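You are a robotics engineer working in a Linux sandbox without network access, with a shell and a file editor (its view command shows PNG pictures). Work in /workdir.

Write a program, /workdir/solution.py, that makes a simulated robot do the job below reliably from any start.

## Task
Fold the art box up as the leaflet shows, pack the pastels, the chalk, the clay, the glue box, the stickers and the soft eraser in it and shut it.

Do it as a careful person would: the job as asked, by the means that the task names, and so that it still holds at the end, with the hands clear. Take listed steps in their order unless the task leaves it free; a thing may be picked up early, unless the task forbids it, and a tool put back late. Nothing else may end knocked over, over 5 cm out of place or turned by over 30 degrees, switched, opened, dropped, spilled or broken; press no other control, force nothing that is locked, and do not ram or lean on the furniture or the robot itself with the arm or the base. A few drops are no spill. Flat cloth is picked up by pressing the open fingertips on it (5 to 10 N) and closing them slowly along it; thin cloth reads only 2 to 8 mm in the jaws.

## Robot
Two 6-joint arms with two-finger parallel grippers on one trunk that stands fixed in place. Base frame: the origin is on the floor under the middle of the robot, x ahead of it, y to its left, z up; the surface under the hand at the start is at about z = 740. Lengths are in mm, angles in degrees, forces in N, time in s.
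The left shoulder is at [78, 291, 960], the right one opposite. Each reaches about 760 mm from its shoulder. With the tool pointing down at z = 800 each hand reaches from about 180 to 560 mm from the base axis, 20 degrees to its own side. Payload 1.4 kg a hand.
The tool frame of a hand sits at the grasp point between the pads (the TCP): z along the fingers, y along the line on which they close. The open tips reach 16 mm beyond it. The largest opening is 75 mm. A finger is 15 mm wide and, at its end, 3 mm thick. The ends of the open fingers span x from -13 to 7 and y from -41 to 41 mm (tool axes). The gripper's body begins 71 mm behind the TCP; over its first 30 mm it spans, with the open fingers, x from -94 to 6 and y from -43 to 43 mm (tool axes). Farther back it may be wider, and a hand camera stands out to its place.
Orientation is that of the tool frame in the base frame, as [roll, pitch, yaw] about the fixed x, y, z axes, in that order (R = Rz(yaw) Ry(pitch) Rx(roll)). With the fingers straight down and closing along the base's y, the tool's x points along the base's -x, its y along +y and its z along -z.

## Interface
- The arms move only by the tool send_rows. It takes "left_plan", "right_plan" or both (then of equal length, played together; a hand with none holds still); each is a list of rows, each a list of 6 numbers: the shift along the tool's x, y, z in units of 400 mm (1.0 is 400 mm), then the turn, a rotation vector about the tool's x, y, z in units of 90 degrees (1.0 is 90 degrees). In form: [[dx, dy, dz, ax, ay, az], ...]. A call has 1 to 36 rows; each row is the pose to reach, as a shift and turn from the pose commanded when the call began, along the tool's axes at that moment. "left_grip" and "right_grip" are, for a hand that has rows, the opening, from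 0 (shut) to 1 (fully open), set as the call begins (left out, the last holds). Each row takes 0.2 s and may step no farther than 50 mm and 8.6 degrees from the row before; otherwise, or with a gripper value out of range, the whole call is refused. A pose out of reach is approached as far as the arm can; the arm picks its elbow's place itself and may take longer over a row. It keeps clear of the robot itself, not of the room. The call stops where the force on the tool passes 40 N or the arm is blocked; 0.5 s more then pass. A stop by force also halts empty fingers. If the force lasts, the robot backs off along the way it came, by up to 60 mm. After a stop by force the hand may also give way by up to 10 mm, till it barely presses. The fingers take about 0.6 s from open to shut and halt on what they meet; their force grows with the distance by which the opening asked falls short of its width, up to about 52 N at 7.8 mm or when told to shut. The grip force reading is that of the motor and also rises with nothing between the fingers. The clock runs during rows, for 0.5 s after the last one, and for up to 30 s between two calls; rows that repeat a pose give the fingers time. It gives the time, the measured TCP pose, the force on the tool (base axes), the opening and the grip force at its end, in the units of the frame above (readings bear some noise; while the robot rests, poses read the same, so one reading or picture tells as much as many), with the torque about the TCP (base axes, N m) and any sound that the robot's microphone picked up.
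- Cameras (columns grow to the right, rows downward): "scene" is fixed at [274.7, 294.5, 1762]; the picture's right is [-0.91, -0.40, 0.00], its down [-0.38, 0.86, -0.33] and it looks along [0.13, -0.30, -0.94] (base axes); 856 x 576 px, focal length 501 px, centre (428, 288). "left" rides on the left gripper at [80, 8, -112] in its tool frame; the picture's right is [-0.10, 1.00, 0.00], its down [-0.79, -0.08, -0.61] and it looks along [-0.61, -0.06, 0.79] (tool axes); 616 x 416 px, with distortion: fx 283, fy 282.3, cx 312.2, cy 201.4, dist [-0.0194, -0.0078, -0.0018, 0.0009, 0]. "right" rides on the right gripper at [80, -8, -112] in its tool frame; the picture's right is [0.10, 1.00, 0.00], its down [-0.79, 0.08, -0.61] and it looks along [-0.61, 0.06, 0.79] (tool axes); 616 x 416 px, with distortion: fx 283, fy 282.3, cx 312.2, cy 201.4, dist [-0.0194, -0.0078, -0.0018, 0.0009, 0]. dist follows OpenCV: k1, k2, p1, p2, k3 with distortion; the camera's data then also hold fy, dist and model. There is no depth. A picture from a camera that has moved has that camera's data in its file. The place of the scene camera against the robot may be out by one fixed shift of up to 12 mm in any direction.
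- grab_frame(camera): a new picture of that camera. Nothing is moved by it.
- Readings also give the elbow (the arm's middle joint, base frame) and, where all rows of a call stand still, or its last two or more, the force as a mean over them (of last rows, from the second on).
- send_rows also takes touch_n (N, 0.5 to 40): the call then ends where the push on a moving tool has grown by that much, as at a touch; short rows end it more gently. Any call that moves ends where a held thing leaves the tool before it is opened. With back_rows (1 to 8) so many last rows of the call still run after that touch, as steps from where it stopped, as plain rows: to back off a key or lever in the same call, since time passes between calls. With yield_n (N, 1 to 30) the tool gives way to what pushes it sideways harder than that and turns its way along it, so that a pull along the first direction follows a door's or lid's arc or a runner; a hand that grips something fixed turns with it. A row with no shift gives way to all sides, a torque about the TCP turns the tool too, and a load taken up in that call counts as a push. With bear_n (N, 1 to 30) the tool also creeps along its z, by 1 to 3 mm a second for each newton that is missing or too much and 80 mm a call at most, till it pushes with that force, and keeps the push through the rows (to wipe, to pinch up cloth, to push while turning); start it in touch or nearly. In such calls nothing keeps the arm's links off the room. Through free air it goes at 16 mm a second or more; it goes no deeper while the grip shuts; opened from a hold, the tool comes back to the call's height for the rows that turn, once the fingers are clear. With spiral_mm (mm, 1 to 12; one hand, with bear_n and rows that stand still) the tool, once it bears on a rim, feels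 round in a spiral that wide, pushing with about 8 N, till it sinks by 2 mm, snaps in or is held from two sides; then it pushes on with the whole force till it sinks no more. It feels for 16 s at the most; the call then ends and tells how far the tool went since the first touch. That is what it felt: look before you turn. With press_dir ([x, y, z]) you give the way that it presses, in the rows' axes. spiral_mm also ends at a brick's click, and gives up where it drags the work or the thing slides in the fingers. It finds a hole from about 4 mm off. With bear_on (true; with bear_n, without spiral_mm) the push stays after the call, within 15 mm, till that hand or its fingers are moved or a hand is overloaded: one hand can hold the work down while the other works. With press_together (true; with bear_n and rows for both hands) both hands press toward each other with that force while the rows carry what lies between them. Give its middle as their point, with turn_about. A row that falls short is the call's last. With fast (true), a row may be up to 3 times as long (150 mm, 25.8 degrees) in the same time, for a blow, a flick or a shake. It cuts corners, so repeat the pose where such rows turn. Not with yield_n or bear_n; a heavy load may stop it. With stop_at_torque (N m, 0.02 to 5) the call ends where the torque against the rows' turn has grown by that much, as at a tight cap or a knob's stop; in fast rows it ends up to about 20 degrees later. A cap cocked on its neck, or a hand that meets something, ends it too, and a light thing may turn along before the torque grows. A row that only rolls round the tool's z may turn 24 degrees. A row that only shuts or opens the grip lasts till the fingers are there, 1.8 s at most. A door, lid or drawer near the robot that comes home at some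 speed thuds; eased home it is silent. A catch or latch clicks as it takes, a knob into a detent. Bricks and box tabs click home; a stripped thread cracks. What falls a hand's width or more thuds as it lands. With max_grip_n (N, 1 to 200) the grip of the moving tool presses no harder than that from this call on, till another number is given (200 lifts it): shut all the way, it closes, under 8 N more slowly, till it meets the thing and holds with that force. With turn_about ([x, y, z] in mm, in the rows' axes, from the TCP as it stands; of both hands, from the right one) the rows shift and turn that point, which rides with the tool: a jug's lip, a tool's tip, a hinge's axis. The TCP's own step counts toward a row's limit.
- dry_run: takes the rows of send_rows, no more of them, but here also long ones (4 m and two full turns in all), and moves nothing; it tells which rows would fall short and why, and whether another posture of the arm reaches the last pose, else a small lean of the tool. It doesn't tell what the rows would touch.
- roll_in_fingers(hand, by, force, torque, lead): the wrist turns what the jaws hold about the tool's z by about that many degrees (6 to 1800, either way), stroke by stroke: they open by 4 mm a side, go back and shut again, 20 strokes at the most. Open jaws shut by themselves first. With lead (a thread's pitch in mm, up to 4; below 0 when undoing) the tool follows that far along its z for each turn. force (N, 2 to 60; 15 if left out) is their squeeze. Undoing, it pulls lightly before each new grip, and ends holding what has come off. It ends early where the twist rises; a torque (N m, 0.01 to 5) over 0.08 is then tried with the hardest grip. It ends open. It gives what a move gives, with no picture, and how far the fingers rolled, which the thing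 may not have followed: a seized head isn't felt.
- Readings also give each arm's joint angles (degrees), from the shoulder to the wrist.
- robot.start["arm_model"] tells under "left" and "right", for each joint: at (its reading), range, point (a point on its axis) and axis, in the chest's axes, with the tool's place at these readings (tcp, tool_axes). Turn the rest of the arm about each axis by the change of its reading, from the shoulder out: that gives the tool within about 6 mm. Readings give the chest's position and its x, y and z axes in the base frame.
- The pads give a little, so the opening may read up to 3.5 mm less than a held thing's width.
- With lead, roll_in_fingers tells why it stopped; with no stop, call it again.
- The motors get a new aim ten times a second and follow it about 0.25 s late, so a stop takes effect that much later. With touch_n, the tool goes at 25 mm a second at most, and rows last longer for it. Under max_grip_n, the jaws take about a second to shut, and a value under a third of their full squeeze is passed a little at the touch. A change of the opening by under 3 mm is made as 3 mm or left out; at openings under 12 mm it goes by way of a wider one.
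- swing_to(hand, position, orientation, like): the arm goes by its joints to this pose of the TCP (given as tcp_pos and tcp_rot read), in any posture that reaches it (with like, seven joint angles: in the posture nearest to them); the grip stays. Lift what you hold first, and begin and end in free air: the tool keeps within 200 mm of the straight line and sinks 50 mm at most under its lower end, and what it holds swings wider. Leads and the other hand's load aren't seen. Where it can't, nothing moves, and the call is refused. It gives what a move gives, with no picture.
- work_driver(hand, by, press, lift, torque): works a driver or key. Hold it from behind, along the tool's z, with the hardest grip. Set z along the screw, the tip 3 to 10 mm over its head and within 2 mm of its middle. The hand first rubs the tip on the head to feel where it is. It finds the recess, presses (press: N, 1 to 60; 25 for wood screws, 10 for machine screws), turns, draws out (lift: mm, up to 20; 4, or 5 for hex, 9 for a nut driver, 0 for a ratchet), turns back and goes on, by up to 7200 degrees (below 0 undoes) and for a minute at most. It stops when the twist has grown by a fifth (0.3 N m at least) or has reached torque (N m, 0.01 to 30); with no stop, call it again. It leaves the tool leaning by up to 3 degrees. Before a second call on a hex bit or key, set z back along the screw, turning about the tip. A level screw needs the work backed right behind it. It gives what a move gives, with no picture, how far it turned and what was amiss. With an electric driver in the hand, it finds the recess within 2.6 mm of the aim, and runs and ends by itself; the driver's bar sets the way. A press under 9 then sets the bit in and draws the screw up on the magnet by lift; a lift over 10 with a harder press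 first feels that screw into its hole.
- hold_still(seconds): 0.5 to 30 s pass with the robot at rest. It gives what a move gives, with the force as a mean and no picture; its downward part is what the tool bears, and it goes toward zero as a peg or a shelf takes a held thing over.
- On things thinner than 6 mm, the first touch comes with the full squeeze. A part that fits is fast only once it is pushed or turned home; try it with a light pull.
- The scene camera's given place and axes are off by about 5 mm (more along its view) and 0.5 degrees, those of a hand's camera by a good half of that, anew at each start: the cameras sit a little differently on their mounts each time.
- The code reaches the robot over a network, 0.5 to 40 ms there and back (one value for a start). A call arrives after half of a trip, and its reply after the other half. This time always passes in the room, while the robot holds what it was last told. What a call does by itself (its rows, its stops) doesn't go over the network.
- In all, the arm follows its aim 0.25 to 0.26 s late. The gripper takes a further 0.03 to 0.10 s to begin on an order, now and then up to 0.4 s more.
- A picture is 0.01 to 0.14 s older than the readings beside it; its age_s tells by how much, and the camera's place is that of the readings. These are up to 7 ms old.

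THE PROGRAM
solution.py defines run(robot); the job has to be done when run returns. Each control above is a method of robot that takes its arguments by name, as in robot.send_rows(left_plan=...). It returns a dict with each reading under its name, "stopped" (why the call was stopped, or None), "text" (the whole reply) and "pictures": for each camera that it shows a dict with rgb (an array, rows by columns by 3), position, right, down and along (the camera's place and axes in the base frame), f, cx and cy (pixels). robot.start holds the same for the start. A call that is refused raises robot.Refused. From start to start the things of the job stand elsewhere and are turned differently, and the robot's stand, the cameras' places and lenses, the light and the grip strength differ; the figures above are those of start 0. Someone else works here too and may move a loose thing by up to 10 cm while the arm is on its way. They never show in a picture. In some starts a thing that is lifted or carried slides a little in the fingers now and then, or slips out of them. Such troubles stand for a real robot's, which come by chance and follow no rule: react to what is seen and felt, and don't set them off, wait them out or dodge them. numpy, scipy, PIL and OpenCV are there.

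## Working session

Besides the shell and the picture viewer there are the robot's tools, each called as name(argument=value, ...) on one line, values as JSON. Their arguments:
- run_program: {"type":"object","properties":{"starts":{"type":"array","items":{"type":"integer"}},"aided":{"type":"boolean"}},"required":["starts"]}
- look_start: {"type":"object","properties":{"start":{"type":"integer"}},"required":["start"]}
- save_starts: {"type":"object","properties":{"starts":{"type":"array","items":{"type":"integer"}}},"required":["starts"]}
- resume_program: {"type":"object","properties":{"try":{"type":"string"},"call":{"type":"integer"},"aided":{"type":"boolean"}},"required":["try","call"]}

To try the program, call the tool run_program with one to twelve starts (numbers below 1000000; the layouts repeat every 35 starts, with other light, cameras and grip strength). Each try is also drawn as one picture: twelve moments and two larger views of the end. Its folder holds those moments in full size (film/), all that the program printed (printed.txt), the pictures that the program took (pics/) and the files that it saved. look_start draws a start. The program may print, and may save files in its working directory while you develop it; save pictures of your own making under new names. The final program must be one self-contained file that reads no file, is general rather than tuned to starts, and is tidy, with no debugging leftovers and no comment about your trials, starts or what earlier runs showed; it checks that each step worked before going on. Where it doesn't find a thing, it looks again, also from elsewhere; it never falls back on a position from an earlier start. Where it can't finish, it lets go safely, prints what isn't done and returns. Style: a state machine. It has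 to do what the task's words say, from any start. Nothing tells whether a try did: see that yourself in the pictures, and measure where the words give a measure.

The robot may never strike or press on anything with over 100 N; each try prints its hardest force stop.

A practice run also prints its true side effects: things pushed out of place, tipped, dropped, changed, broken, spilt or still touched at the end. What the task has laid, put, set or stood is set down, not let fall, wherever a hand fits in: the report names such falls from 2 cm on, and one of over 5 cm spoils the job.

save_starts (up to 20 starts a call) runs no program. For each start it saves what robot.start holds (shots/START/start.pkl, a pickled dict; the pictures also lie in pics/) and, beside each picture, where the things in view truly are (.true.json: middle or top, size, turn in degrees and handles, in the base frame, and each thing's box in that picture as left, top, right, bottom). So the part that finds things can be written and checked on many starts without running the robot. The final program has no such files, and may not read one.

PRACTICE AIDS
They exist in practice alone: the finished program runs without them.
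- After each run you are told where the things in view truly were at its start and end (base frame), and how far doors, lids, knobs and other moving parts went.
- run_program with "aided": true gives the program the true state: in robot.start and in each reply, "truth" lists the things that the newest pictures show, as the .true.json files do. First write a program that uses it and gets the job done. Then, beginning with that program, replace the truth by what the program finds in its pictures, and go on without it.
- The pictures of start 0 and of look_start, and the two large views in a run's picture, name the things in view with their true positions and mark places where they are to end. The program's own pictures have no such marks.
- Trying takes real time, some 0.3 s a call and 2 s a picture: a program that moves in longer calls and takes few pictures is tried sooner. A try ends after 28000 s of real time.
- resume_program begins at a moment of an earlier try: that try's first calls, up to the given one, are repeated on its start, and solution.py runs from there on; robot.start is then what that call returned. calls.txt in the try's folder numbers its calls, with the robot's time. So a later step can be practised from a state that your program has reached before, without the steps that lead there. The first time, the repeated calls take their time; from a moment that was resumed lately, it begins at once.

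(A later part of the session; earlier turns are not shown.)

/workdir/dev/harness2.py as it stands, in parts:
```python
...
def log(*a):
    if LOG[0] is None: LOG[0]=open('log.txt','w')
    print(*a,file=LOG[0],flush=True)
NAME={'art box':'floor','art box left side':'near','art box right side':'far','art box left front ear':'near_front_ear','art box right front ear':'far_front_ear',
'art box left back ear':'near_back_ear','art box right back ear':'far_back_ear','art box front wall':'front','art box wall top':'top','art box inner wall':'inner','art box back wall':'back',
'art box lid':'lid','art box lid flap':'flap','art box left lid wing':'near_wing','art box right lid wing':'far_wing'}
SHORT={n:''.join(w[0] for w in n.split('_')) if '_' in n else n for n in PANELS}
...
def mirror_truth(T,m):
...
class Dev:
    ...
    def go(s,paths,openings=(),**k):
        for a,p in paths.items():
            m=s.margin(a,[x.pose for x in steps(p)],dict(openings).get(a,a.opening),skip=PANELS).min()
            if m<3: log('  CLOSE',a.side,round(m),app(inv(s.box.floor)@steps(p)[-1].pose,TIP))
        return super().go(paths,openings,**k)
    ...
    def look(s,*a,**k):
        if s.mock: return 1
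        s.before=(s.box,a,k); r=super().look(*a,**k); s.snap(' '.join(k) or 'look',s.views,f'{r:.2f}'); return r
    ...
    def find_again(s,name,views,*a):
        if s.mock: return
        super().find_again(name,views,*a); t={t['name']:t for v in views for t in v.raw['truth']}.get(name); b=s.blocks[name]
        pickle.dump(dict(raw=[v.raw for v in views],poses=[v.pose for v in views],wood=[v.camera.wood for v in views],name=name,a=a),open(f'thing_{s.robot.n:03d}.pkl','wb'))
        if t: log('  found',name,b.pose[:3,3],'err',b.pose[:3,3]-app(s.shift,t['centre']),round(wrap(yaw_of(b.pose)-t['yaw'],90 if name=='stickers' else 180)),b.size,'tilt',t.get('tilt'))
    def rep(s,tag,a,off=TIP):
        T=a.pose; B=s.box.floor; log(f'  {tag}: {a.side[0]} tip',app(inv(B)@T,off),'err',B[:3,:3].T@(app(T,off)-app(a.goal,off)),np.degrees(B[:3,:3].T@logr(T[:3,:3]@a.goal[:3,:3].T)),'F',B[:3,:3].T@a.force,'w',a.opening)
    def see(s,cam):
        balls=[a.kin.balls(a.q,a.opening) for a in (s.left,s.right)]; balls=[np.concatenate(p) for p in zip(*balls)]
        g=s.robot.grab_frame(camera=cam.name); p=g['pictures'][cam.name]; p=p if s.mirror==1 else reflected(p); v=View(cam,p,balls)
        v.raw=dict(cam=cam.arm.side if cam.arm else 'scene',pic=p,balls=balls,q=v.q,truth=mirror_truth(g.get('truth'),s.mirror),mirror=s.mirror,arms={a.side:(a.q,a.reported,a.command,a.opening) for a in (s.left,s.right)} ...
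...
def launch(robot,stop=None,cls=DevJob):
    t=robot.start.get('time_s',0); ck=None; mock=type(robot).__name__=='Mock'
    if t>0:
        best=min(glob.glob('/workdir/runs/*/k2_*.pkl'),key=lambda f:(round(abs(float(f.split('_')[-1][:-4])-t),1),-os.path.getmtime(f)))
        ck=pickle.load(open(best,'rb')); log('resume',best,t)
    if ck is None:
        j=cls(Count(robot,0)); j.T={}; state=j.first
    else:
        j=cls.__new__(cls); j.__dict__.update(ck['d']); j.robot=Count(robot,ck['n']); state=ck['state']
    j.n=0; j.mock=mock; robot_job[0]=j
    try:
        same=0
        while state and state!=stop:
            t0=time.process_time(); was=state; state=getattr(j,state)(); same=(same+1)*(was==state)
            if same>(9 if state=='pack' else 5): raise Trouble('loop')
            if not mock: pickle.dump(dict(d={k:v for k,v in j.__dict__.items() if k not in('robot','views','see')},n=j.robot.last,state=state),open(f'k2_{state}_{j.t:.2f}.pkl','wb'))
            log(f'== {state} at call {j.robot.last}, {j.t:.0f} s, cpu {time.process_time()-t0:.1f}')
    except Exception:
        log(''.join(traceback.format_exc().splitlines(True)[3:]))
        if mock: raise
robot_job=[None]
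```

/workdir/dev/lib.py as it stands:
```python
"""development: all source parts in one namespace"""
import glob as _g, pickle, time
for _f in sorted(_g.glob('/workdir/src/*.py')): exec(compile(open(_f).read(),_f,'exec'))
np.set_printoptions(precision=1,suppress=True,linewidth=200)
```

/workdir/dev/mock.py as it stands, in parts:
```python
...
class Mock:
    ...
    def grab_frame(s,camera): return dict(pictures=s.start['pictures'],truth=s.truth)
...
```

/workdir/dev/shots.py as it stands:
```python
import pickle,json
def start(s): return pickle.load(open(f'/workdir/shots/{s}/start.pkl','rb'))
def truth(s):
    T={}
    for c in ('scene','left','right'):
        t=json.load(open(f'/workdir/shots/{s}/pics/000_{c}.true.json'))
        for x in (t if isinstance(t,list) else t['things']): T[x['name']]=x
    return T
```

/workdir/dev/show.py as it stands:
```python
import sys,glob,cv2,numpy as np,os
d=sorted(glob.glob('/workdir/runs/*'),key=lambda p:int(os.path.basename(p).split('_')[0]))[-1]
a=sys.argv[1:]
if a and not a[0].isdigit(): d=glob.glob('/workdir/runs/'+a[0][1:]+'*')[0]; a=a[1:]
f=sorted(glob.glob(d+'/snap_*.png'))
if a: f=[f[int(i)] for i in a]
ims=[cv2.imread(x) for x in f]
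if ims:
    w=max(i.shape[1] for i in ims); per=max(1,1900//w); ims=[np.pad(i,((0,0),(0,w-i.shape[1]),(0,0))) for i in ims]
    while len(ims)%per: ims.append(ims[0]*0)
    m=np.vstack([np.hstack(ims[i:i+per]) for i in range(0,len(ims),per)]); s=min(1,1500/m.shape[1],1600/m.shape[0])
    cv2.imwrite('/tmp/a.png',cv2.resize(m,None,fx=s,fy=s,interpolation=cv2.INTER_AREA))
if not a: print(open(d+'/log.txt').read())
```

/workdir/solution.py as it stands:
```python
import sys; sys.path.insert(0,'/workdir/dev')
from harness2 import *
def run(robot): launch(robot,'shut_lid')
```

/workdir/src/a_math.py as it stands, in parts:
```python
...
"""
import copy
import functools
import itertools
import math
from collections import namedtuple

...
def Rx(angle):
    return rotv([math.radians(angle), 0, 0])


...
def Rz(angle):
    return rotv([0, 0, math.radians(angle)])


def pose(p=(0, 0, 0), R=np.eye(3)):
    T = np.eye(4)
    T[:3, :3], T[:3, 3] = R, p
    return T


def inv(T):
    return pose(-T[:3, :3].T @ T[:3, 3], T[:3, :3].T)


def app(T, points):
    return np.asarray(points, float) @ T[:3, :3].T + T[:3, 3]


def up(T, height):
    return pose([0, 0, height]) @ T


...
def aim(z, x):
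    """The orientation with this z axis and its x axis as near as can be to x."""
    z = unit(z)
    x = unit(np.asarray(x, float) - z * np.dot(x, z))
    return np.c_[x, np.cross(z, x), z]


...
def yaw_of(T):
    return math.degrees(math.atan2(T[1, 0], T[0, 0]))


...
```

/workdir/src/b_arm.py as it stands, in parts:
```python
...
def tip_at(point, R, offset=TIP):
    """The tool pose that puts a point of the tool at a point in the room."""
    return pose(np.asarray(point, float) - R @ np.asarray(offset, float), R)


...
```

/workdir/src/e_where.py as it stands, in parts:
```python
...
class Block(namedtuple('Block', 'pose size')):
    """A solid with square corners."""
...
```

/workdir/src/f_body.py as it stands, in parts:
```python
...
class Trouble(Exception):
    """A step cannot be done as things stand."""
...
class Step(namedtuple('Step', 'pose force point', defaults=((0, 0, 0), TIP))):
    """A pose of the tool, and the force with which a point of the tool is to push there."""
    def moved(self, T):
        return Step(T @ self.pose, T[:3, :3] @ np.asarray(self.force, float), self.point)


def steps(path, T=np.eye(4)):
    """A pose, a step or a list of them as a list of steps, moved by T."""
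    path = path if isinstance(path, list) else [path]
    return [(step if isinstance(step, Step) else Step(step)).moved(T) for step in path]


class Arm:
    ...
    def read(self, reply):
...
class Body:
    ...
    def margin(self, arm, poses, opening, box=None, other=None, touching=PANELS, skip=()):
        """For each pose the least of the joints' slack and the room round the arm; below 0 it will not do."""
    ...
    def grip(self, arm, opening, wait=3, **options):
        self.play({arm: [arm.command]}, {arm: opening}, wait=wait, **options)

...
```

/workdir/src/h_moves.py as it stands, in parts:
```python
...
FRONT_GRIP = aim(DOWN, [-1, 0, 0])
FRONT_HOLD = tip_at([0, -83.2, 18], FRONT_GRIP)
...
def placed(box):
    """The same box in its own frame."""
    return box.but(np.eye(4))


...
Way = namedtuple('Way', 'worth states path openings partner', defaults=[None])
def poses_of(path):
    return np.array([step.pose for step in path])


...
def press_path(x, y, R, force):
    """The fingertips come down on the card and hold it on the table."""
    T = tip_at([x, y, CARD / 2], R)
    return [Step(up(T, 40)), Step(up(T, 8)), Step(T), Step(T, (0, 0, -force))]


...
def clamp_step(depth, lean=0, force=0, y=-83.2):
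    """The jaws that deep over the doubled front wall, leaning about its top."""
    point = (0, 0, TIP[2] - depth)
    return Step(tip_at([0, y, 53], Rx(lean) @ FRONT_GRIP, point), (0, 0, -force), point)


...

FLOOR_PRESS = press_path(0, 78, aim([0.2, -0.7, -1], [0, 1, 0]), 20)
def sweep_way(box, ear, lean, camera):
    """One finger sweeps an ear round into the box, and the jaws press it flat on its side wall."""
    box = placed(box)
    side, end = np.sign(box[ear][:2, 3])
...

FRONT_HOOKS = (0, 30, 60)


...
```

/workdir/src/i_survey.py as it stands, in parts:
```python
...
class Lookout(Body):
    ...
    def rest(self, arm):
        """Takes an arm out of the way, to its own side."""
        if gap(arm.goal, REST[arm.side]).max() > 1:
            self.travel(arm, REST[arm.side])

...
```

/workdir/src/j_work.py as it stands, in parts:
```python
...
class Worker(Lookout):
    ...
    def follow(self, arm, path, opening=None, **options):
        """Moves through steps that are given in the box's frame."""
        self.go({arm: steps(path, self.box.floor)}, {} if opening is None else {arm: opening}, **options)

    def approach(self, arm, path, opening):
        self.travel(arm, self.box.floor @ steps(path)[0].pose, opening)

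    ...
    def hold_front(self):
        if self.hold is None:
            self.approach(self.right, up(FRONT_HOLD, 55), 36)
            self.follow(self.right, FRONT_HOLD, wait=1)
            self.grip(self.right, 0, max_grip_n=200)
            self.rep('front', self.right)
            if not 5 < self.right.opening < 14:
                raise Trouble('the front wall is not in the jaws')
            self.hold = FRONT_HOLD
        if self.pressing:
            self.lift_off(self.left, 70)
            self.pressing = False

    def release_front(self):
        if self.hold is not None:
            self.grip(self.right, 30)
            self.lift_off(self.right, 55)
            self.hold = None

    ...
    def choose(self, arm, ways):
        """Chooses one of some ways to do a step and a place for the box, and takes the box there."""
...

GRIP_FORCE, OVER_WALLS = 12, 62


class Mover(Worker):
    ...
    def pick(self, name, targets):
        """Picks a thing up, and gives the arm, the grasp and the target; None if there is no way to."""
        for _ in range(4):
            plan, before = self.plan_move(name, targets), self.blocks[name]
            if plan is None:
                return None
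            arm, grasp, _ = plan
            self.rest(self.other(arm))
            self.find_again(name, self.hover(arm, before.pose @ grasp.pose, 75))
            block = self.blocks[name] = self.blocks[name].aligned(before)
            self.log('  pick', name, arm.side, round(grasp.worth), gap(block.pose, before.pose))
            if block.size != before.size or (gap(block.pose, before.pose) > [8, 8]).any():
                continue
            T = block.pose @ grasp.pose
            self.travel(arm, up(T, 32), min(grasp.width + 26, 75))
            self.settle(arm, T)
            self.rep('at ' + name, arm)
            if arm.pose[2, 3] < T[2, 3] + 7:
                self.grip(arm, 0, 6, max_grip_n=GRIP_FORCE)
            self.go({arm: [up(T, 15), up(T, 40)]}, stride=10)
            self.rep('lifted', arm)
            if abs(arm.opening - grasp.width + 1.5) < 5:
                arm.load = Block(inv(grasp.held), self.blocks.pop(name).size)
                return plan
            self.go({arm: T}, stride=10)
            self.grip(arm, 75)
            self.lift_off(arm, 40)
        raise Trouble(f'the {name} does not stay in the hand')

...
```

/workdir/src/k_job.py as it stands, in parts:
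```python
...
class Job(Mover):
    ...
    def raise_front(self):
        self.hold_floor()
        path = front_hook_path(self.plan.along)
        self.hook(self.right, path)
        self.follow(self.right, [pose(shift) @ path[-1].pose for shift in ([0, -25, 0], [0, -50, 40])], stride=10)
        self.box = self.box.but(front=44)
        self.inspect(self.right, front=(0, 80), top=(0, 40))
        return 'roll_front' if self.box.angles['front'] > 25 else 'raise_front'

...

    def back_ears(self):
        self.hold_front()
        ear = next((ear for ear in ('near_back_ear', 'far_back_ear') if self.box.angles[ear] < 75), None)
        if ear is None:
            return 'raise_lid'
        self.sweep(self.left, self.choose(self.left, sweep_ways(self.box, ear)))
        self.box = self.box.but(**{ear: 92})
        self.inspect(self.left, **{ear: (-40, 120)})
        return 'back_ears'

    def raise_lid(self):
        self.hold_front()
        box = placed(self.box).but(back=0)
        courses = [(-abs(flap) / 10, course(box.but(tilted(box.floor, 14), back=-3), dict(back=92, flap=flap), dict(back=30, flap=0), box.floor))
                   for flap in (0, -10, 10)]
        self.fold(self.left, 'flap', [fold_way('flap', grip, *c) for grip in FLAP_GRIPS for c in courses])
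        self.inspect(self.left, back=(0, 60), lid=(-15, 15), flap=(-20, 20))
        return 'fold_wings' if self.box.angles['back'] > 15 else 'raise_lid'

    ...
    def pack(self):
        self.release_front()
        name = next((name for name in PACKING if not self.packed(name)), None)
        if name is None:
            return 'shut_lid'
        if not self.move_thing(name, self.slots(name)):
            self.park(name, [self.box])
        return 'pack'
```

View /tmp/a.png

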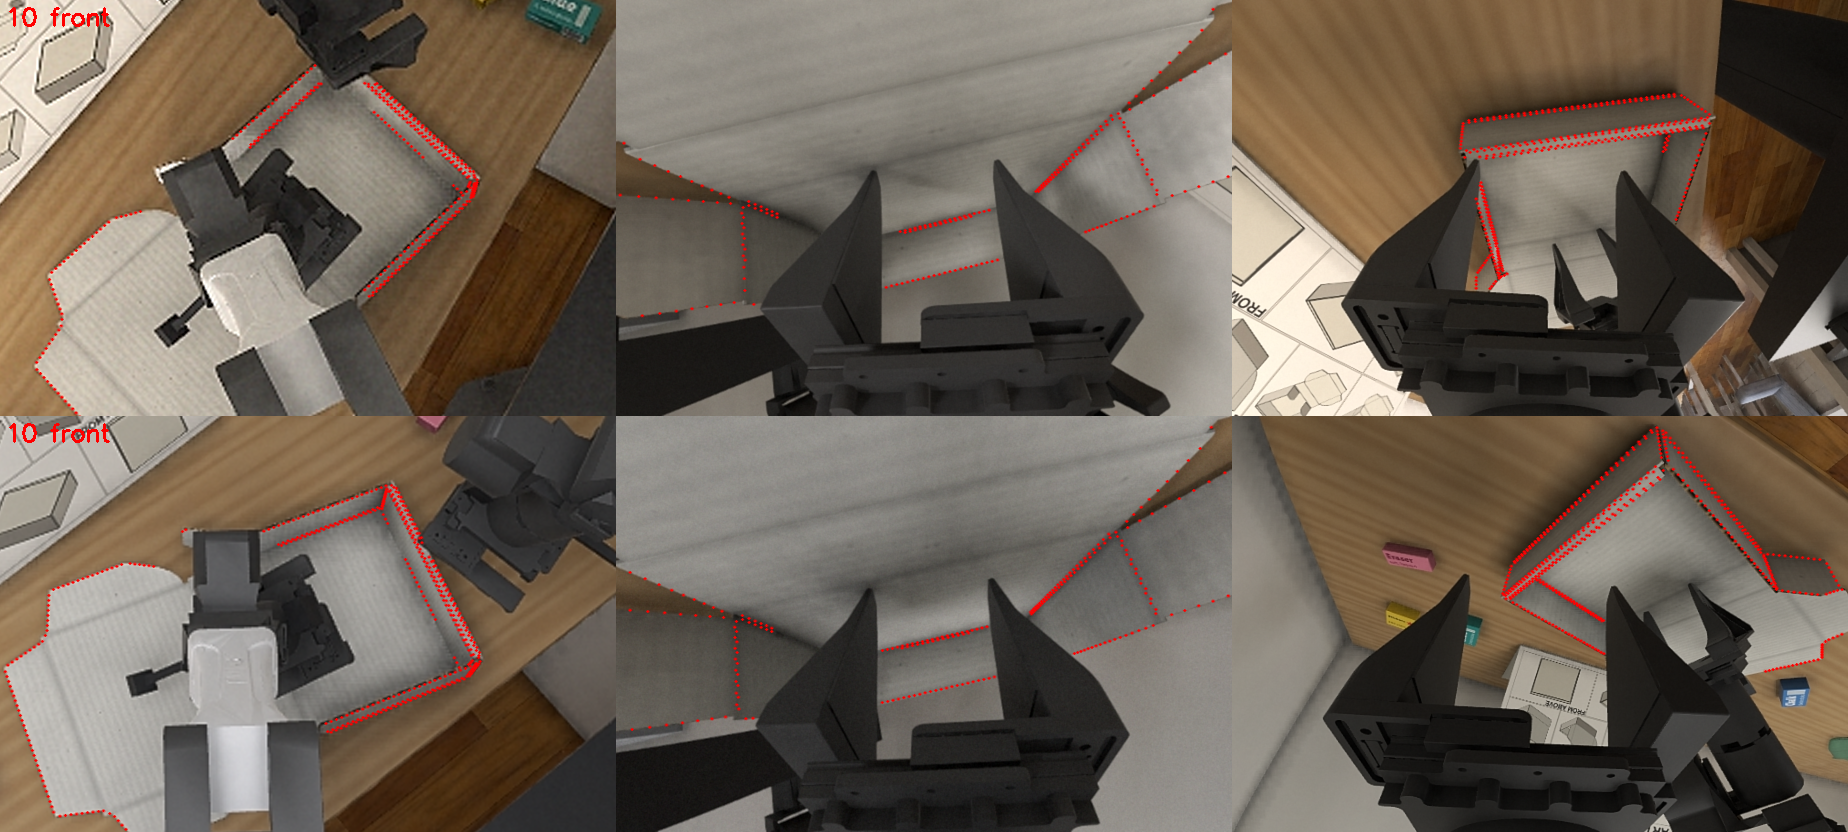

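```bash
cd /workdir; cat > dev/x.py <<'E'
from harness2 import *
class X(DevJob):
    def truth(s,*names):
        T={t['name']:t for c in ('scene','left','right') for t in mirror_truth(s.robot.grab_frame(camera=c)['truth'],s.mirror)}
        log('   true',' '.join(f"{SHORT[NAME[n]]}={t['now']:.1f}" for n,t in T.items() if 'now' in t and n in NAME and NAME[n] in names), T.get('art box',{}).get('centre'),T.get('art box',{}).get('yaw'),T.get('art box',{}).get('tilt'))
    def lock_front(self):
        right = self.right
        self.heard = ''
        self.follow(right, [clamp_step(29, -13, 3, -78), clamp_step(29, -5, 3, -81)], 0, turn=2, wait=2, max_grip_n=200)
        self.truth('front','top','inner')
        self.follow(right, clamp_step(29, 0), 0, turn=3, wait=4, max_grip_n=6)
        self.truth('front','top','inner')
        for force in (6,10,14,18):
            self.follow(right, clamp_step(24), 14, wait=1)
            self.truth('front','top','inner')
            self.grip(right, 0, 5, max_grip_n=force)
            self.rep('light', right)
            self.follow(right, clamp_step(36, 0, 1.6*force+3), stride=8, wait=2)
            self.rep(f'slid {force}', right)
            self.truth('front','top','inner')
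            if 'click' in self.heard: break
        return None
def run(robot): launch(robot,None,X)
E
cat > dev/usex.sh <<'E'
printf "import sys; sys.path.insert(0,'/workdir/dev')\nfrom x import run\n" > /workdir/solution.py
cd /workdir/dev && python3 -c "import x"
E
sh dev/usex.sh
```

```text
(no output)
```

resume_program(try="046_start12", call=154, aided=true)

```text
start 12: the program ran to its end; ended at 336 s after 35 calls; force stops 0; side effects: art box is still touched; art box front is still touched; art box inner is still touched; picture: runs/047_start12/film.png
truly, at the start (base frame, mm): art box middle [472.0, -49.0, 741.0], turned 26.0 degrees; pastels middle [367.0, 434.0, 748.0], turned 89.0 degrees; art box inside top [471.0, -48.0, 743.0], turned 26.0 degrees; chalk middle [509.0, 328.0, 750.0], turned -125.0 degrees; clay middle [672.0, 400.0, 749.0], turned 109.0 degrees; glue box middle [669.0, -236.0, 750.0], turned -176.0 degrees; stickers middle [702.0, -348.0, 750.0], turned 87.0 degrees; soft eraser middle [531.0, -335.0, 748.0], turned 107.0 degrees; art box left front ear middle [406.0, -206.0, 741.0], turned to -0.0 degrees (shut 90.0, open 0.0); art box left side middle [357.0, -105.0, 741.0], turned to 0.0 degrees (shut 90.0, open 0.0); art box front wall middle [521.0, -151.0, 741.0], turned to -0.0 degrees (shut 90.0, open 0.0); art box left back ear middle [308.0, -4.0, 741.0], turned to 0.0 degrees (shut 90.0, open 0.0); art box wall top middle [534.0, -178.0, 741.0], turned to -0.0 degrees (shut 90.0, open 0.0); art box inner wall middle [547.0, -205.0, 741.0], turned to -0.0 degrees (shut 90.0, open 0.0); art box back wall middle [423.0, 53.0, 741.0], turned to -0.0 degrees (shut 90.0, open 0.0); art box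 left lid wing middle [268.0, 102.0, 741.0], turned to 0.0 degrees (shut 90.0, open 0.0)
truly, at the end (base frame, mm): art box middle [403.0, -101.0, 741.0], turned -16.0 degrees; pastels middle [367.0, 434.0, 748.0], turned 89.0 degrees; art box inside top [404.0, -99.0, 743.0], turned -16.0 degrees; chalk middle [509.0, 328.0, 750.0], turned -125.0 degrees; clay middle [672.0, 400.0, 749.0], turned 109.0 degrees; glue box middle [669.0, -236.0, 750.0], turned -176.0 degrees; stickers middle [702.0, -348.0, 750.0], turned 87.0 degrees; soft eraser middle [531.0, -335.0, 748.0], turned 107.0 degrees; art box front wall middle [380.0, -184.0, 768.0], turned to 90.0 degrees (shut 90.0, open 0.0); art box inner wall middle [382.0, -178.0, 769.0], turned to 99.3 degrees (shut 90.0, open 0.0); art box wall top middle [381.0, -181.0, 795.0], turned to 81.2 degrees (shut 90.0, open 0.0); art box back wall middle [433.0, 9.0, 741.0], turned to 0.0 degrees (shut 90.0, open 0.0); art box left back ear middle [316.0, 34.0, 768.0], turned to -38.9 degrees (shut 90.0, open 0.0); art box right back ear middle [547.0, -31.0, 768.0], turned to -39.0 degrees (shut 90.0, open 0.0); art box left side middle [305.0, -73.0, 768.0], turned to 89.4 degrees (shut 90.0, open 0.0); art box right side middle [501.0, -128.0, 768.0], turned to 89.7 degrees (shut 90.0, open 0.0)
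truly, parts that move: art box left front ear turns from 90 (shut) to 0 (open) degrees: -0 at the start, -78 to 157.1 on the way, 90 at the end; art box left side turns from 90 (shut) to 0 (open) degrees: 0 at the start, 0 to 161.1 on the way, 89.4 at the end; art box front wall turns from 90 (shut) to 0 (open) degrees: -0 at the start, -0 to 90.5 on the way, 90 at the end; art box left back ear turns from 90 (shut) to 0 (open) degrees: 0 at the start, -78 to 0 on the way, -38.9 at the end; art box wall top turns from 90 (shut) to 0 (open) degrees: -0 at the start, -0 to 96 on the way, 81.2 at the end; art box inner wall turns from 90 (shut) to 0 (open) degrees: -0 at the start, -0 to 119.9 on the way, 99.3 at the end; art box back wall turns from 90 (shut) to 0 (open) degrees: -0 at the start, -0.2 to 13.5 on the way, 0 at the end; art box left lid wing turns from 90 (shut) to 0 (open) degrees: 0 at the start, 0 to 0 on the way, 0 at the end
```

```bash
cd /workdir; cat > dev/l.sh <<'E'
d=$(ls -d /workdir/runs/${1:-}* | sort | tail -1); echo $d; cut -c1-${2:-230} $d/log.txt
E
sh dev/l.sh
```

```text
/workdir/runs/047_start12
resume /workdir/runs/046_start12/k2_lock_front_314.50.pkl 314.5
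   true inner=119.9 front=90.5 top=59.6 [403.0, -100.0, 742.0] -16.0 0
   true inner=115.5 front=90.3 top=64.2 [403.0, -100.0, 741.0] -16.0 0
   true inner=106.1 front=89.6 top=69.1 [403.0, -101.0, 742.0] -16.0 0
  light: r tip [ -2.6 -84.4  25.3] err [-2.6 -1.2 -3.7] [-0.6  0.8 -0.2] F [-0.9  0.1 -0.3] w 9.2
  slid 6: r tip [ -1.4 -84.8  11.7] err [-1.4 -1.6 -5.3] [-0.6  0.3 -0. ] F [-0.6 -0.9  8.7] w 9.2
   true inner=103.1 front=90.0 top=77.2 [403.0, -101.0, 741.0] -16.0 0
   true inner=102.4 front=89.6 top=76.6 [403.0, -101.0, 741.0] -16.0 0
  light: r tip [ -1.3 -83.8  26.9] err [-1.3 -0.6 -2.1] [-0.3  0.3 -0. ] F [-0.8 -0.3  0.6] w 9.0
  slid 10: r tip [ -0.5 -84.6  23.8] err [-0.5 -1.4  6.8] [-0.5  0.1  0.1] F [ 0.8 -0.5 22.3] w 9.0
   true inner=102.4 top=78.0 front=90.0 [403.0, -101.0, 741.0] -16.0 0
   true inner=101.2 top=77.8 front=89.6 [403.0, -101.0, 741.0] -16.0 0
  light: r tip [ -1.2 -84.4  26.3] err [-1.2 -1.2 -2.7] [-0.1  0.2 -0.1] F [ 0.2 -0.  -1.1] w 9.0
   >> ['heard: click, click']
  slid 14: r tip [ -0.2 -84.9   7.5] err [-0.2 -1.7 -9.5] [-0.6 -0.6  0.1] F [-0.1  0.2 19.9] w 9.2
   true front=90.0 inner=99.3 top=81.2 [403.0, -101.0, 741.0] -16.0 0
== None at call 186, 336 s, cpu 0.5
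```

```bash
cd /workdir; python3 - <<'E'
s=open('dev/x.py').read()
a=s.index("        for force in (6,10,14,18):"); b=s.index("        return None")
s=s[:a]+'''        self.follow(right, clamp_step(36, 0, 12), stride=8, wait=1)
        self.truth('front','top','inner')
        y=app(inv(self.box.floor)@right.pose,TIP)[1]
        self.follow(right, [clamp_step(30,y=y), clamp_step(-12,y=y)], 16, wait=1)
        self.truth('front','top','inner')
        self.follow(right, clamp_step(-10,y=y+1), 0, wait=3, max_grip_n=200)
        self.rep('over', right)
        for force in (4,8,14,22):
            self.follow(right, clamp_step(-2, 0, force,y+1), stride=8, wait=2)
            self.rep(f'press {force}', right)
            self.truth('front','top','inner')
        self.follow(right, clamp_step(-30,y=y))
        self.truth('front','top','inner')
'''+s[b:]
open('dev/x.py','w').write(s)
E
sh dev/usex.sh
```

```text
(no output)
```

resume_program(try="046_start12", call=154, aided=true)

```text
start 12: the program ran to its end; ended at 331 s after 37 calls; force stops 0; side effects: art box is still touched; picture: runs/048_start12/film.png
truly, at the start (base frame, mm): art box middle [472.0, -49.0, 741.0], turned 26.0 degrees; pastels middle [367.0, 434.0, 748.0], turned 89.0 degrees; art box inside top [471.0, -48.0, 743.0], turned 26.0 degrees; chalk middle [509.0, 328.0, 750.0], turned -125.0 degrees; clay middle [672.0, 400.0, 749.0], turned 109.0 degrees; glue box middle [669.0, -236.0, 750.0], turned -176.0 degrees; stickers middle [702.0, -348.0, 750.0], turned 87.0 degrees; soft eraser middle [531.0, -335.0, 748.0], turned 107.0 degrees; art box left front ear middle [406.0, -206.0, 741.0], turned to -0.0 degrees (shut 90.0, open 0.0); art box left side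 middle [357.0, -105.0, 741.0], turned to 0.0 degrees (shut 90.0, open 0.0); art box front wall middle [521.0, -151.0, 741.0], turned to -0.0 degrees (shut 90.0, open 0.0); art box left back ear middle [308.0, -4.0, 741.0], turned to 0.0 degrees (shut 90.0, open 0.0); art box wall top middle [534.0, -178.0, 741.0], turned to -0.0 degrees (shut 90.0, open 0.0); art box inner wall middle [547.0, -205.0, 741.0], turned to -0.0 degrees (shut 90.0, open 0.0); art box back wall middle [423.0, 53.0, 741.0], turned to -0.0 degrees (shut 90.0, open 0.0); art box left lid wing middle [268.0, 102.0, 741.0], turned to 0.0 degrees (shut 90.0, open 0.0)
truly, at the end (base frame, mm): art box middle [403.0, -101.0, 741.0], turned -16.0 degrees; pastels middle [367.0, 434.0, 748.0], turned 89.0 degrees; art box inside top [404.0, -99.0, 743.0], turned -16.0 degrees; chalk middle [509.0, 328.0, 750.0], turned -125.0 degrees; clay middle [672.0, 400.0, 749.0], turned 109.0 degrees; glue box middle [669.0, -236.0, 750.0], turned -176.0 degrees; stickers middle [702.0, -348.0, 750.0], turned 87.0 degrees; soft eraser middle [531.0, -335.0, 748.0], turned 107.0 degrees; art box back wall middle [433.0, 9.0, 742.0], turned to 0.0 degrees (shut 90.0, open 0.0); art box wall top middle [381.0, -181.0, 795.0], turned to 86.5 degrees (shut 90.0, open 0.0); art box inner wall middle [382.0, -177.0, 769.0], turned to 92.8 degrees (shut 90.0, open 0.0); art box front wall middle [380.0, -184.0, 768.0], turned to 89.5 degrees (shut 90.0, open 0.0); art box left back ear middle [316.0, 34.0, 768.0], turned to -38.9 degrees (shut 90.0, open 0.0); art box right back ear middle [547.0, -31.0, 768.0], turned to -39.0 degrees (shut 90.0, open 0.0); art box left side middle [305.0, -73.0, 768.0], turned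 to 89.6 degrees (shut 90.0, open 0.0); art box right side middle [501.0, -128.0, 768.0], turned to 89.7 degrees (shut 90.0, open 0.0)
truly, parts that move: art box left front ear turns from 90 (shut) to 0 (open) degrees: -0 at the start, -0 to -0 on the way, -0 at the end; art box left side turns from 90 (shut) to 0 (open) degrees: 0 at the start, 0 to 89.9 on the way, 89.6 at the end; art box front wall turns from 90 (shut) to 0 (open) degrees: -0 at the start, -0 to 90.5 on the way, 89.5 at the end; art box left back ear turns from 90 (shut) to 0 (open) degrees: 0 at the start, -38.9 to 0 on the way, -38.9 at the end; art box wall top turns from 90 (shut) to 0 (open) degrees: -0 at the start, -0 to 96 on the way, 86.5 at the end; art box inner wall turns from 90 (shut) to 0 (open) degrees: -0 at the start, -0 to 119.9 on the way, 92.8 at the end; art box back wall turns from 90 (shut) to 0 (open) degrees: -0 at the start, -0 to 0.4 on the way, 0 at the end; art box left lid wing turns from 90 (shut) to 0 (open) degrees: 0 at the start, 0 to 0 on the way, 0 at the end
```

```bash
cd /workdir; sh dev/l.sh
```

```text
/workdir/runs/048_start12
resume /workdir/runs/046_start12/k2_lock_front_314.50.pkl 314.5
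   true inner=119.9 front=90.5 top=59.6 [403.0, -100.0, 742.0] -16.0 0
   true inner=116.1 front=90.3 top=63.6 [403.0, -100.0, 741.0] -16.0 0
   true inner=103.6 front=90.1 top=76.7 [403.0, -100.0, 741.0] -16.0 0
   true top=76.2 inner=102.8 front=89.6 [403.0, -101.0, 741.0] -16.0 0
  over: r tip [ -0.8 -84.5  61.7] err [-0.8 -0.8 -1.3] [-0.2  0.1  0.1] F [-0.7  0.  -1.1] w 0.0
  press 4: r tip [  0.9 -83.6  56.7] err [0.9 0.1 1.7] [ 0.  -0.4  0.1] F [1.2 0.  6. ] w 0.0
   true top=78.8 inner=100.3 front=89.6 [403.0, -101.0, 741.0] -16.0 0
   >> ['heard: click, click']
  press 8: r tip [  0.3 -83.5  56.1] err [0.3 0.2 1.1] [-0.1 -0.4  0.2] F [0.  0.2 9.9] w 0.0
   true top=80.8 inner=98.3 front=89.6 [403.0, -101.0, 741.0] -16.0 0
  press 14: r tip [  0.3 -83.7  55.5] err [ 0.3 -0.   0.5] [-0.2 -0.4  0.2] F [-0.3 -1.  14.8] w 0.0
   true top=80.8 inner=98.3 front=89.6 [403.0, -101.0, 741.0] -16.0 0
  press 22: r tip [  0.4 -83.6  53.9] err [ 0.4  0.1 -1.1] [-0.3 -0.3  0.2] F [ 0.4 -0.1 24. ] w 0.0
   true top=86.5 inner=92.8 front=89.5 [403.0, -101.0, 741.0] -16.0 0
   true top=86.5 inner=92.8 front=89.5 [403.0, -101.0, 741.0] -16.0 0
== None at call 188, 331 s, cpu 0.6
```

```bash
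cd /workdir; python3 - <<'E'
p='src/h_moves.py'; s=open(p).read()
s=s.replace('''FRONT_HOOKS = (0, 30, 60)
''','''def lid_push_path(box, heading):
    """The upper finger lifts the lid and pushes it over close to its crease; the lower one ends at the back wall."""
    box, point = placed(box), (0, -LID_OPENING / 2 - 1.5, TIP[2])
    stages = [(box.angles['back'], 0, 145, 22, 60, 0), (45, 0, 142, 11, 60, 0.3), (60, 4, 135, 5, 60, 0.5), (70, 10, 110, 3, 58, 0.8),
              (80, 14, 80, 3, 56, 1), (88, 18, 52, 3, 55, 1.7), (90, 30, 44, 3, 55, 2.6), (90, 45, 42, 3, 54, 3.5), (90, 58, 41, 3, 47, 4.5)]
    states, path = [], []
    for back, lid, along, clear, lean, force in stages:
        states.append(box.but(back=back, lid=lid))
        face = states[-1]['lid']
        path.append(Step(tip_at(app(face, [along, 0, -clear]), Rz(heading) @ Rx(-lean) @ FRONT_GRIP, point), face[:3, 2] * force, point))
    return states[:1] + states, [Step(path[0].pose @ pose([0, 0, -45]))] + path


def tuck_path(box):
    """One finger lowers the lid while the other bends the flap in; then the first presses the lid home."""
    box, upper = placed(box), (0, TUCK_OPENING / 2, TIP[2] + 1)
    flap, states, path = box.angles['flap'], [], []
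    for lid, angle, behind, lean, push in ((box.angles['lid'], flap, 25, None, 0), (64, flap, 25, None, 0.5), (68, 95, 32, None, 3.5),
                                           (70, 113, 38, None, 5.5), (75, 113, 40, None, 5.5), (78.5, 108, 42, None, 5),
                                           (81, 95, 36, 20, 0), (86, 92, 30, 5, 0), (90, 90, 26, -8, 0)):
        state = box.but(back=90, lid=lid, flap=angle)
        touch = app(state['lid'], [163.1 - behind, 0, -CARD / 2])
        if lean is None:
            face = app(state['flap'], np.outer(np.arange(45), [1, 0, 0]) - [0, 0, CARD / 2])
            across = touch - face[np.abs(np.linalg.norm(face - touch, axis=1) - TUCK_OPENING).argmin()]
            lean = math.degrees(math.atan2(across[2], across[1]))
        force = state['flap'][:3, 2] * push + state['lid'][:3, 2] * 1.2
        states.append(state)
        path.append(Step(tip_at(touch, Rx(lean) @ FRONT_GRIP, upper), force, (0, 0, TIP[2])))
    return states[:1] + states, [Step(path[0].pose @ pose([0, 0, -40]))] + path


LID_OPENING, TUCK_OPENING = 52, 38
BACKSTOP = tip_at([0, -91.5, 25], Rx(40) @ FRONT_GRIP)


def closing_ways(box):
    """The left hand's ways to push the lid over, with what the right hand does meanwhile and afterward."""
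    ways = []
    for heading in (0, -15, 15, -30, 30):
        states, path = lid_push_path(box, heading)
        later, tuck = tuck_path(states[-1])
        partner = [FRONT_HOLD] + [BACKSTOP] * (len(path) - 1) + list(poses_of(tuck))
        ways.append(Way(-abs(heading) / 4, states + later, path + path[-1:] * len(tuck), [LID_OPENING] * len(partner), partner))
    return ways


FRONT_HOOKS = (0, 30, 60)
''')
s=s.replace("FLOOR_PRESS = press_path(0, 78, aim([0.2, -0.7, -1], [0, 1, 0]), 20)\ndef","FLOOR_PRESS = press_path(0, 78, aim([0.2, -0.7, -1], [0, 1, 0]), 20)\n\n\ndef")
open(p,'w').write(s)

p='src/j_work.py'; s=open(p).read()
s=s.replace("""            if self.hold is not None:
                way = way._replace(""","""            if self.hold is not None and way.partner is None:
                way = way._replace(""")
s=s.replace("self.approach(self.right, up(FRONT_HOLD, 55), 36)","self.approach(self.right, up(FRONT_HOLD, 55), 28)")
s=s.replace("""            self.go({arm: [up(T, 15), up(T, 40)]}, stride=10)
            self.rep('lifted', arm)
            if abs(arm.opening - grasp.width + 1.5) < 5:
                arm.load = Block(inv(grasp.held), self.blocks.pop(name).size)
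                return plan
            self.go({arm: T}, stride=10)
""","""            if abs(arm.opening - grasp.width + 1.5) < 5:
                arm.load = Load(name, inv(grasp.held), self.blocks.pop(name).size)
                self.go({arm: [up(T, 15), up(T, 40)]}, stride=10)
                self.rep('lifted', arm)
                return plan
""")
s=s.replace("""GRIP_FORCE, OVER_WALLS = 12, 62
""","""GRIP_FORCE, OVER_WALLS = 12, 62
Load = namedtuple('Load', 'name pose size')  # what a hand carries, with its pose in the tool frame
""")
s+='''
    def let_go(self, arm):
        """Frees a hand after trouble: what it carries is set down where it is, and it backs away."""
        load, arm.load = arm.load, None
        if load is not None:
            T = arm.pose @ load.pose
            self.blocks[load.name] = Block(pose([*T[:2, 3], TABLE + load.size[2] / 2], Rz(yaw_of(T))), load.size)
            if arm.opening > 20 and 'left the tool' not in str(self.reply['stopped']):
                with contextlib.suppress(Trouble):
                    self.go({arm: up(arm.pose, self.blocks[load.name].pose[2, 3] - T[2, 3])}, touch_n=6)
        with contextlib.suppress(Trouble):
            self.go({arm: arm.pose}, {arm: min(arm.opening + 20, 75)}, wait=3, max_grip_n=200)
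            if arm.pose[2, 3] < TABLE + 130:
                ways = np.array([up(arm.pose @ pose([0, 0, -back]), 60 - back) for back in (60, 40, 20, 0)])
                self.go({arm: ways[np.argmax(np.minimum(self.margin(arm, ways, arm.opening, touching=()), 10))]}, stride=12)
        return load
'''
open(p,'w').write(s)

p='src/a_math.py'; s=open(p).read()
s=s.replace("import copy\n","import contextlib\nimport copy\n").replace("from collections import namedtuple","from collections import Counter, namedtuple")
open(p,'w').write(s)

p='src/k_job.py'; s=open(p).read()
a=s.index("    def lock_front(self):"); b=s.index("    def back_ears(self):")
s=s[:a]+'''    def lock_front(self):
        """Squeezes the inner wall upright, so that its tabs find their slots, and presses them home."""
        right, self.heard = self.right, ''
        self.follow(right, [clamp_step(29, -13, 3, -78), clamp_step(29, -5, 3, -81)], 0, turn=2, wait=2, max_grip_n=200)
        self.follow(right, clamp_step(29), 0, turn=3, wait=4, max_grip_n=6)
        self.follow(right, clamp_step(36, 0, 14), stride=6, wait=1)
        self.rep('slid', right)
        y = app(inv(self.box.floor) @ right.pose, TIP)[1] + 1
        self.follow(right, [clamp_step(30, y=y - 1), clamp_step(-12, y=y)], 16, wait=1, max_grip_n=200)
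        self.follow(right, clamp_step(-10, y=y), 0, wait=3)
        self.follow(right, [clamp_step(-2, 0, force, y) for force in (4, 25)], stride=8, wait=2)
        self.rep('pressed', right)
        self.follow(right, [clamp_step(-2, y=y), clamp_step(-50, y=y)])
        self.box = self.box.but(front=90, top=85, inner=95, near=90, far=90, near_front_ear=90, far_front_ear=90)
        if 'click' not in self.heard:
            raise Trouble('the tabs have not clicked home')
        return 'back_ears'

'''+s[b:]
s=s.replace("front=(0, 80), top=(0, 40))","front=(0, 80))").replace("back=(0, 60), lid=(-15, 15), flap=(-20, 20))","back=(0, 60))")
s=s.replace('''        self.release_front()
        name = next(''','''        self.release_front()
        self.look()
        name = next(''')
s+='''
    def shut_lid(self):
        left, right = self.left, self.right
        self.rest(left)
        self.hold_front()
        way = self.choose(left, closing_ways(self.box))
        self.release_front()
        self.approach(right, up(BACKSTOP, 40) @ pose([0, 0, -15]), 0)
        self.follow(right, [pose([0, -6, 0]) @ BACKSTOP, BACKSTOP], stride=10)
        count = way.partner.index(None) if False else 10
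        self.approach(left, way.path, LID_OPENING)
        self.follow(left, way.path[1], wait=1)
        self.follow(left, way.path[2:7], stride=12, wait=1)
        self.box = way.states[6].but(self.box.floor)
        self.look(back=(60, 92), lid=(0, 50))
        self.go({left: steps(way.path[7:count], self.box.floor), right: Step(BACKSTOP, (0, 1.5, 0)).moved(self.box.floor)}, stride=5, wait=1)
        self.box = way.states[count - 1].but(self.box.floor)
        self.look(lid=(25, 75))
        self.rep('pushed', left)
        return 'tuck_flap'

    def tuck_flap(self):
        left, right = self.left, self.right
        self.follow(right, BACKSTOP @ pose([0, 0, -30]))
        self.look(lid=(25, 75), flap=(50, 110))
        states, path = tuck_path(self.box)
        self.approach(right, path, TUCK_OPENING)
        self.follow(right, path[1:3], stride=8, wait=1)
        self.box = states[2].but(self.box.floor)
        self.look(lid=(50, 80), flap=(50, 110))
        stop = Step(left.goal, self.box.floor[:3, 1] * -2)
        self.go({right: steps(path[3:5], self.box.floor), left: stop}, stride=6, turn=5, wait=1)
        self.box = states[4].but(self.box.floor)
        self.look(lid=(50, 85), flap=(70, 125))
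        self.follow(right, path[5:7], stride=5, turn=5, wait=1)
        self.box = states[6].but(self.box.floor)
        self.look(lid=(60, 90), flap=(70, 125))
        self.go({right: steps(path[7:], self.box.floor), left: left.goal}, stride=5, turn=5, wait=1)
        self.box = states[-1].but(self.box.floor)
        self.look(lid=(60, 92))
        self.follow(right, Step(path[-1].pose, (0, 0, -15)), stride=8, wait=2)
        self.look(lid=(60, 92))
        self.go({left: left.goal @ pose([0, 0, -50]), right: [up(right.pose, 3), up(right.pose, 70)]}, stride=8, wait=3)
        self.look(lid=(30, 92))
        return None

    def recover(self):
        """Frees the hands after trouble and looks how things stand."""
        self.hold, self.pressing = None, False
        for arm in (self.left, self.right):
            load = self.let_go(arm)
            if load is not None:
                self.find_again(load.name, [self.see(arm.camera), self.see(self.scene)])
'''
open(p,'w').write(s)

p='dev/harness2.py'; s=open(p).read()
s=s.replace("""t0=time.process_time(); was=state; state=getattr(j,state)(); same=(same+1)*(was==state)
""","""t0=time.process_time(); was=state
            try: state=getattr(j,state)()
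            except Trouble as e:
                log('TROUBLE',state,e); troubles+=1
                if troubles>2 or state!='pack' or mock: raise
                j.recover()
            same=(same+1)*(was==state)
""").replace("        same=0\n","        same=troubles=0\n").replace("(9 if state=='pack' else 5)","(12 if state=='pack' else 5)")
open(p,'w').write(s)
E
cd dev; timeout 300 python3 mk2.py - pack 046_start1/ | cut -c1-200 | tail -30
```

```text
Traceback (most recent call last):
  File "/workdir/dev/mk2.py", line 31, in <module>
    f=max(glob.glob(f'/workdir/runs/{sys.argv[3] if len(sys.argv)>3 else ""}*/k2_{sys.argv[2]}_*.pkl'),key=os.path.getmtime); ck=pickle.load(open(f,'rb')); os.utime(f)
ValueError: max() iterable argument is empty
```

```bash
cd /workdir/dev; sed -i 's|runs/{sys.argv\[3\] if len(sys.argv)>3 else ""}\*/k2_|runs/{sys.argv[3] if len(sys.argv)>3 else "*"}/k2_|' mk2.py; sed -i "s|glob.glob('/workdir/runs/'+a\[0\]\[1:\]+'\*')\[0\]|sorted(glob.glob('/workdir/runs/'+a[0][1:]+'*'))[0]|" show.py; timeout 300 python3 mk2.py - pack 046_start1 | cut -c1-200 | tail -30
```

```text
resume 046_start1 call 271
resume /workdir/runs/046_start1/k2_pack_557.40.pkl 557.4
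  CLOSE left 1 [-35.1  30.    5.9]
== pack at call 285, 587 s, cpu 0.1
  CLOSE left -2 [-35.1  30.   22.9]
== pack at call 296, 611 s, cpu 0.1
  CLOSE left 1 [-35.1 -34.9   7.2]
== pack at call 308, 642 s, cpu 0.2
  CLOSE right 1 [49.2  0.2  4.4]
== pack at call 320, 664 s, cpu 0.1
  route right -2
  CLOSE right -2 [49.2  0.1 24.4]
== pack at call 331, 686 s, cpu 1.0
  CLOSE right -2 [-34.8 -34.8  23.9]
== pack at call 342, 705 s, cpu 0.1
== shut_lid at call 342, 705 s, cpu 0.0
plan 8
== tuck_flap at call 353, 729 s, cpu 0.3
== None at call 361, 754 s, cpu 0.1
 mock ok
```

resume_program(try="046_start1", call=271, aided=true)

```text
start 1: the program ran to its end; ended at 672 s after 106 calls; force stops 0; side effects: none; picture: runs/049_start1/film.png
truly, at the start (base frame, mm): art box middle [451.0, -93.0, 741.0], turned -18.0 degrees; pastels middle [402.0, 380.0, 748.0], turned -176.0 degrees; art box inside top [452.0, -92.0, 743.0], turned -18.0 degrees; chalk middle [520.0, 353.0, 750.0], turned -43.0 degrees; clay middle [404.0, 477.0, 749.0], turned 125.0 degrees; glue box middle [311.0, -371.0, 750.0], turned -176.0 degrees; stickers middle [406.0, -365.0, 750.0], turned 68.0 degrees; soft eraser middle [561.0, -368.0, 748.0], turned -144.0 degrees; art box left front ear middle [294.0, -160.0, 741.0], turned to -0.0 degrees (shut 90.0, open 0.0); art box left side middle [329.0, -53.0, 741.0], turned to 0.0 degrees (shut 90.0, open 0.0); art box front wall middle [416.0, -201.0, 741.0], turned to -0.0 degrees (shut 90.0, open 0.0); art box wall top middle [406.0, -229.0, 741.0], turned to -0.0 degrees (shut 90.0, open 0.0); art box inner wall middle [397.0, -257.0, 741.0], turned to -0.0 degrees (shut 90.0, open 0.0); art box left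 back ear middle [365.0, 54.0, 741.0], turned to 0.0 degrees (shut 90.0, open 0.0); art box back wall middle [486.0, 14.0, 741.0], turned to -0.0 degrees (shut 90.0, open 0.0); art box right front ear middle [537.0, -240.0, 741.0], turned to -0.0 degrees (shut 90.0, open 0.0)
truly, at the end (base frame, mm): art box middle [419.0, -112.0, 741.0], turned -14.0 degrees; pastels middle [390.0, -72.0, 751.0], turned 166.0 degrees; art box inside top [420.0, -110.0, 743.0], turned -14.0 degrees; chalk middle [674.0, 282.0, 750.0], turned -90.0 degrees; clay middle [404.0, 477.0, 749.0], turned 125.0 degrees; glue box middle [311.0, -371.0, 750.0], turned -176.0 degrees; stickers middle [406.0, -365.0, 750.0], turned 68.0 degrees; soft eraser middle [561.0, -368.0, 748.0], turned -144.0 degrees; art box wall top middle [399.0, -193.0, 795.0], turned to 80.1 degrees (shut 90.0, open 0.0); art box front wall middle [399.0, -196.0, 768.0], turned to 89.5 degrees (shut 90.0, open 0.0); art box inner wall middle [400.0, -189.0, 770.0], turned to 99.0 degrees (shut 90.0, open 0.0); art box left side middle [321.0, -87.0, 768.0], turned to 89.7 degrees (shut 90.0, open 0.0); art box right side middle [518.0, -136.0, 768.0], turned to 89.5 degrees (shut 90.0, open 0.0); art box left back ear middle [369.0, -13.0, 768.0], turned to 90.1 degrees (shut 90.0, open 0.0); art box right back ear middle [510.0, -48.0, 768.0], turned to 89.6 degrees (shut 90.0, open 0.0); art box back wall middle [446.0, -5.0, 754.0], turned to 28.2 degrees (shut 90.0, open 0.0)
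truly, parts that move: art box left front ear turns from 90 (shut) to 0 (open) degrees: -0 at the start, -75.6 to 157.2 on the way, 89.6 at the end; art box left side turns from 90 (shut) to 0 (open) degrees: 0 at the start, 0 to 160.5 on the way, 89.7 at the end; art box front wall turns from 90 (shut) to 0 (open) degrees: -0 at the start, -0 to 90.5 on the way, 89.5 at the end; art box wall top turns from 90 (shut) to 0 (open) degrees: -0 at the start, -0 to 97.4 on the way, 80.1 at the end; art box inner wall turns from 90 (shut) to 0 (open) degrees: -0 at the start, -0 to 120.4 on the way, 99 at the end; art box left back ear turns from 90 (shut) to 0 (open) degrees: 0 at the start, -75.5 to 172 on the way, 90.1 at the end; art box back wall turns from 90 (shut) to 0 (open) degrees: -0 at the start, -2.1 to 28.2 on the way, 28.2 at the end; art box right front ear turns from 90 (shut) to 0 (open) degrees: -0 at the start, -46.4 to 152.8 on the way, 89.6 at the end
```

```bash
cd /workdir; sh dev/l.sh
```

```text
/workdir/runs/049_start1
resume /workdir/runs/046_start1/k2_pack_557.40.pkl 557.4
SNAP 0 look 0.83 [ 420. -108.] -13 err [ 0.7 -0.1  0.1] tilt 0 top=85/80 inner=95/99
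  found pastels [402.2 385.  748.5] err [1.7 1.1 0.5] 0 (92, 54, 17) tilt 0
  pick pastels left -2 [1.2 0.5]
  at pastels: l tip [-132.7  474.8    3.5] err [0.2 1.6 0.4] [ 0.1 -0.   0. ] F [-0.2  0.5 -0.5] w 74.8
   >> ['stopped in row 5 (left hand): the held thing left the tool; the commanded pose is now the measured one']
TROUBLE pack an arm was stopped in row 5 (left hand): the held thing left the tool; the commanded pose is now the measured one
  found pastels [400.4 386.  748.5] err [0.9 1.  0.5] 1 (92, 54, 17) tilt 0
== pack at call 314, 602 s, cpu 1.3
SNAP 1 look 0.86 [ 419. -108.] -14 err [ 0.  -0.4  0. ] tilt 0 top=85/80 inner=94/99
  found pastels [401.4 383.8 748.5] err [ 2.  -1.2  0.5] 0 (92, 54, 17) tilt 0
  pick pastels left -2 [2.4 0.2]
  at pastels: l tip [-134.3  473.     5. ] err [0.1 1.2 0.5] [-0.1 -0.2  0. ] F [0.6 0.2 0.7] w 74.8
  lifted: l tip [-135.9  471.9   40.1] err [-2.6 -1.4 -4.5] [-0.2  0.5  0.2] F [-0.1 -0.1 -1.7] w 53.4
  CLOSE left 1 [-35.1  30.2   5.9]
  put: l tip [-37.6  31.5   6.1] err [-2.5  1.3  0.3] [ 0.2  0.5 -0. ] F [2.2 1.4 3.2] w 53.4
  found pastels [393.6 -68.2 751.3] err [ 3.9 -0.1  0.3] 0 (92, 54, 17) tilt 0
  put pastels [2.5 0.7]
== pack at call 332, 630 s, cpu 0.6
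SNAP 2 look 0.83 [ 419. -108.] -14 err [-0.5 -0.6  0. ] tilt 0 top=85/80 inner=94/99
  found chalk [519.6 356.7 750.5] err [ 1.1 -0.6  0.5] 0 (85, 36, 21) tilt 0
  pick chalk left -2 [1.9 1.8]
  at chalk: l tip [-13.3 474.4   2.7] err [-0.3  1.3 -0.8] [0.2 0.1 0.1] F [-1.8 -0.3 -0. ] w 62.9
  lifted: l tip [-15.  475.2  36.6] err [-3.6 -0.2 -6.8] [-0.2  0.8  0.2] F [-3.2 -1.4 -1.7] w 35.7
   >> ['heard: thud', 'stopped in row 13 (left hand): the held thing left the tool; the commanded pose is now the measured one']
TROUBLE pack an arm was stopped in row 13 (left hand): the held thing left the tool; the commanded pose is now the measured one
  CLOSE left -1 [132.1 403.7 370.5]
  found chalk [673.6 287.6 750.5] err [0.8 0.9 0.5] 5 (85, 36, 21) tilt 0
== pack at call 374, 672 s, cpu 1.3
SNAP 3 look 0.87 [ 419. -108.] -14 err [-0.2 -0.5 -0. ] tilt 0 top=85/80 inner=94/99
TROUBLE pack the chalk cannot be moved to a better place
               ~~~~~~~~~~~~~~~~^^
  File "/workdir/src/k_job.py", line 212, in pack
    self.park(name, [self.box])
    ~~~~~~~~~^^^^^^^^^^^^^^^^^^
  File "/workdir/src/j_work.py", line 256, in park
    raise Trouble(f'the {name} cannot be moved to a better place')
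lib.Trouble: the chalk cannot be moved to a better place
```

```bash
cd /workdir; python3 - <<'E'
s=open('dev/x.py').read()
s=s[:s.index("    def lock_front")]+'''    def pack(self): return 'shut_lid'
def run(robot): launch(robot,None,X)
'''
open('dev/x.py','w').write(s)
E
touch runs/046_start1/k2_pack_557.40.pkl; sh dev/usex.sh
```

```text
(no output)
```

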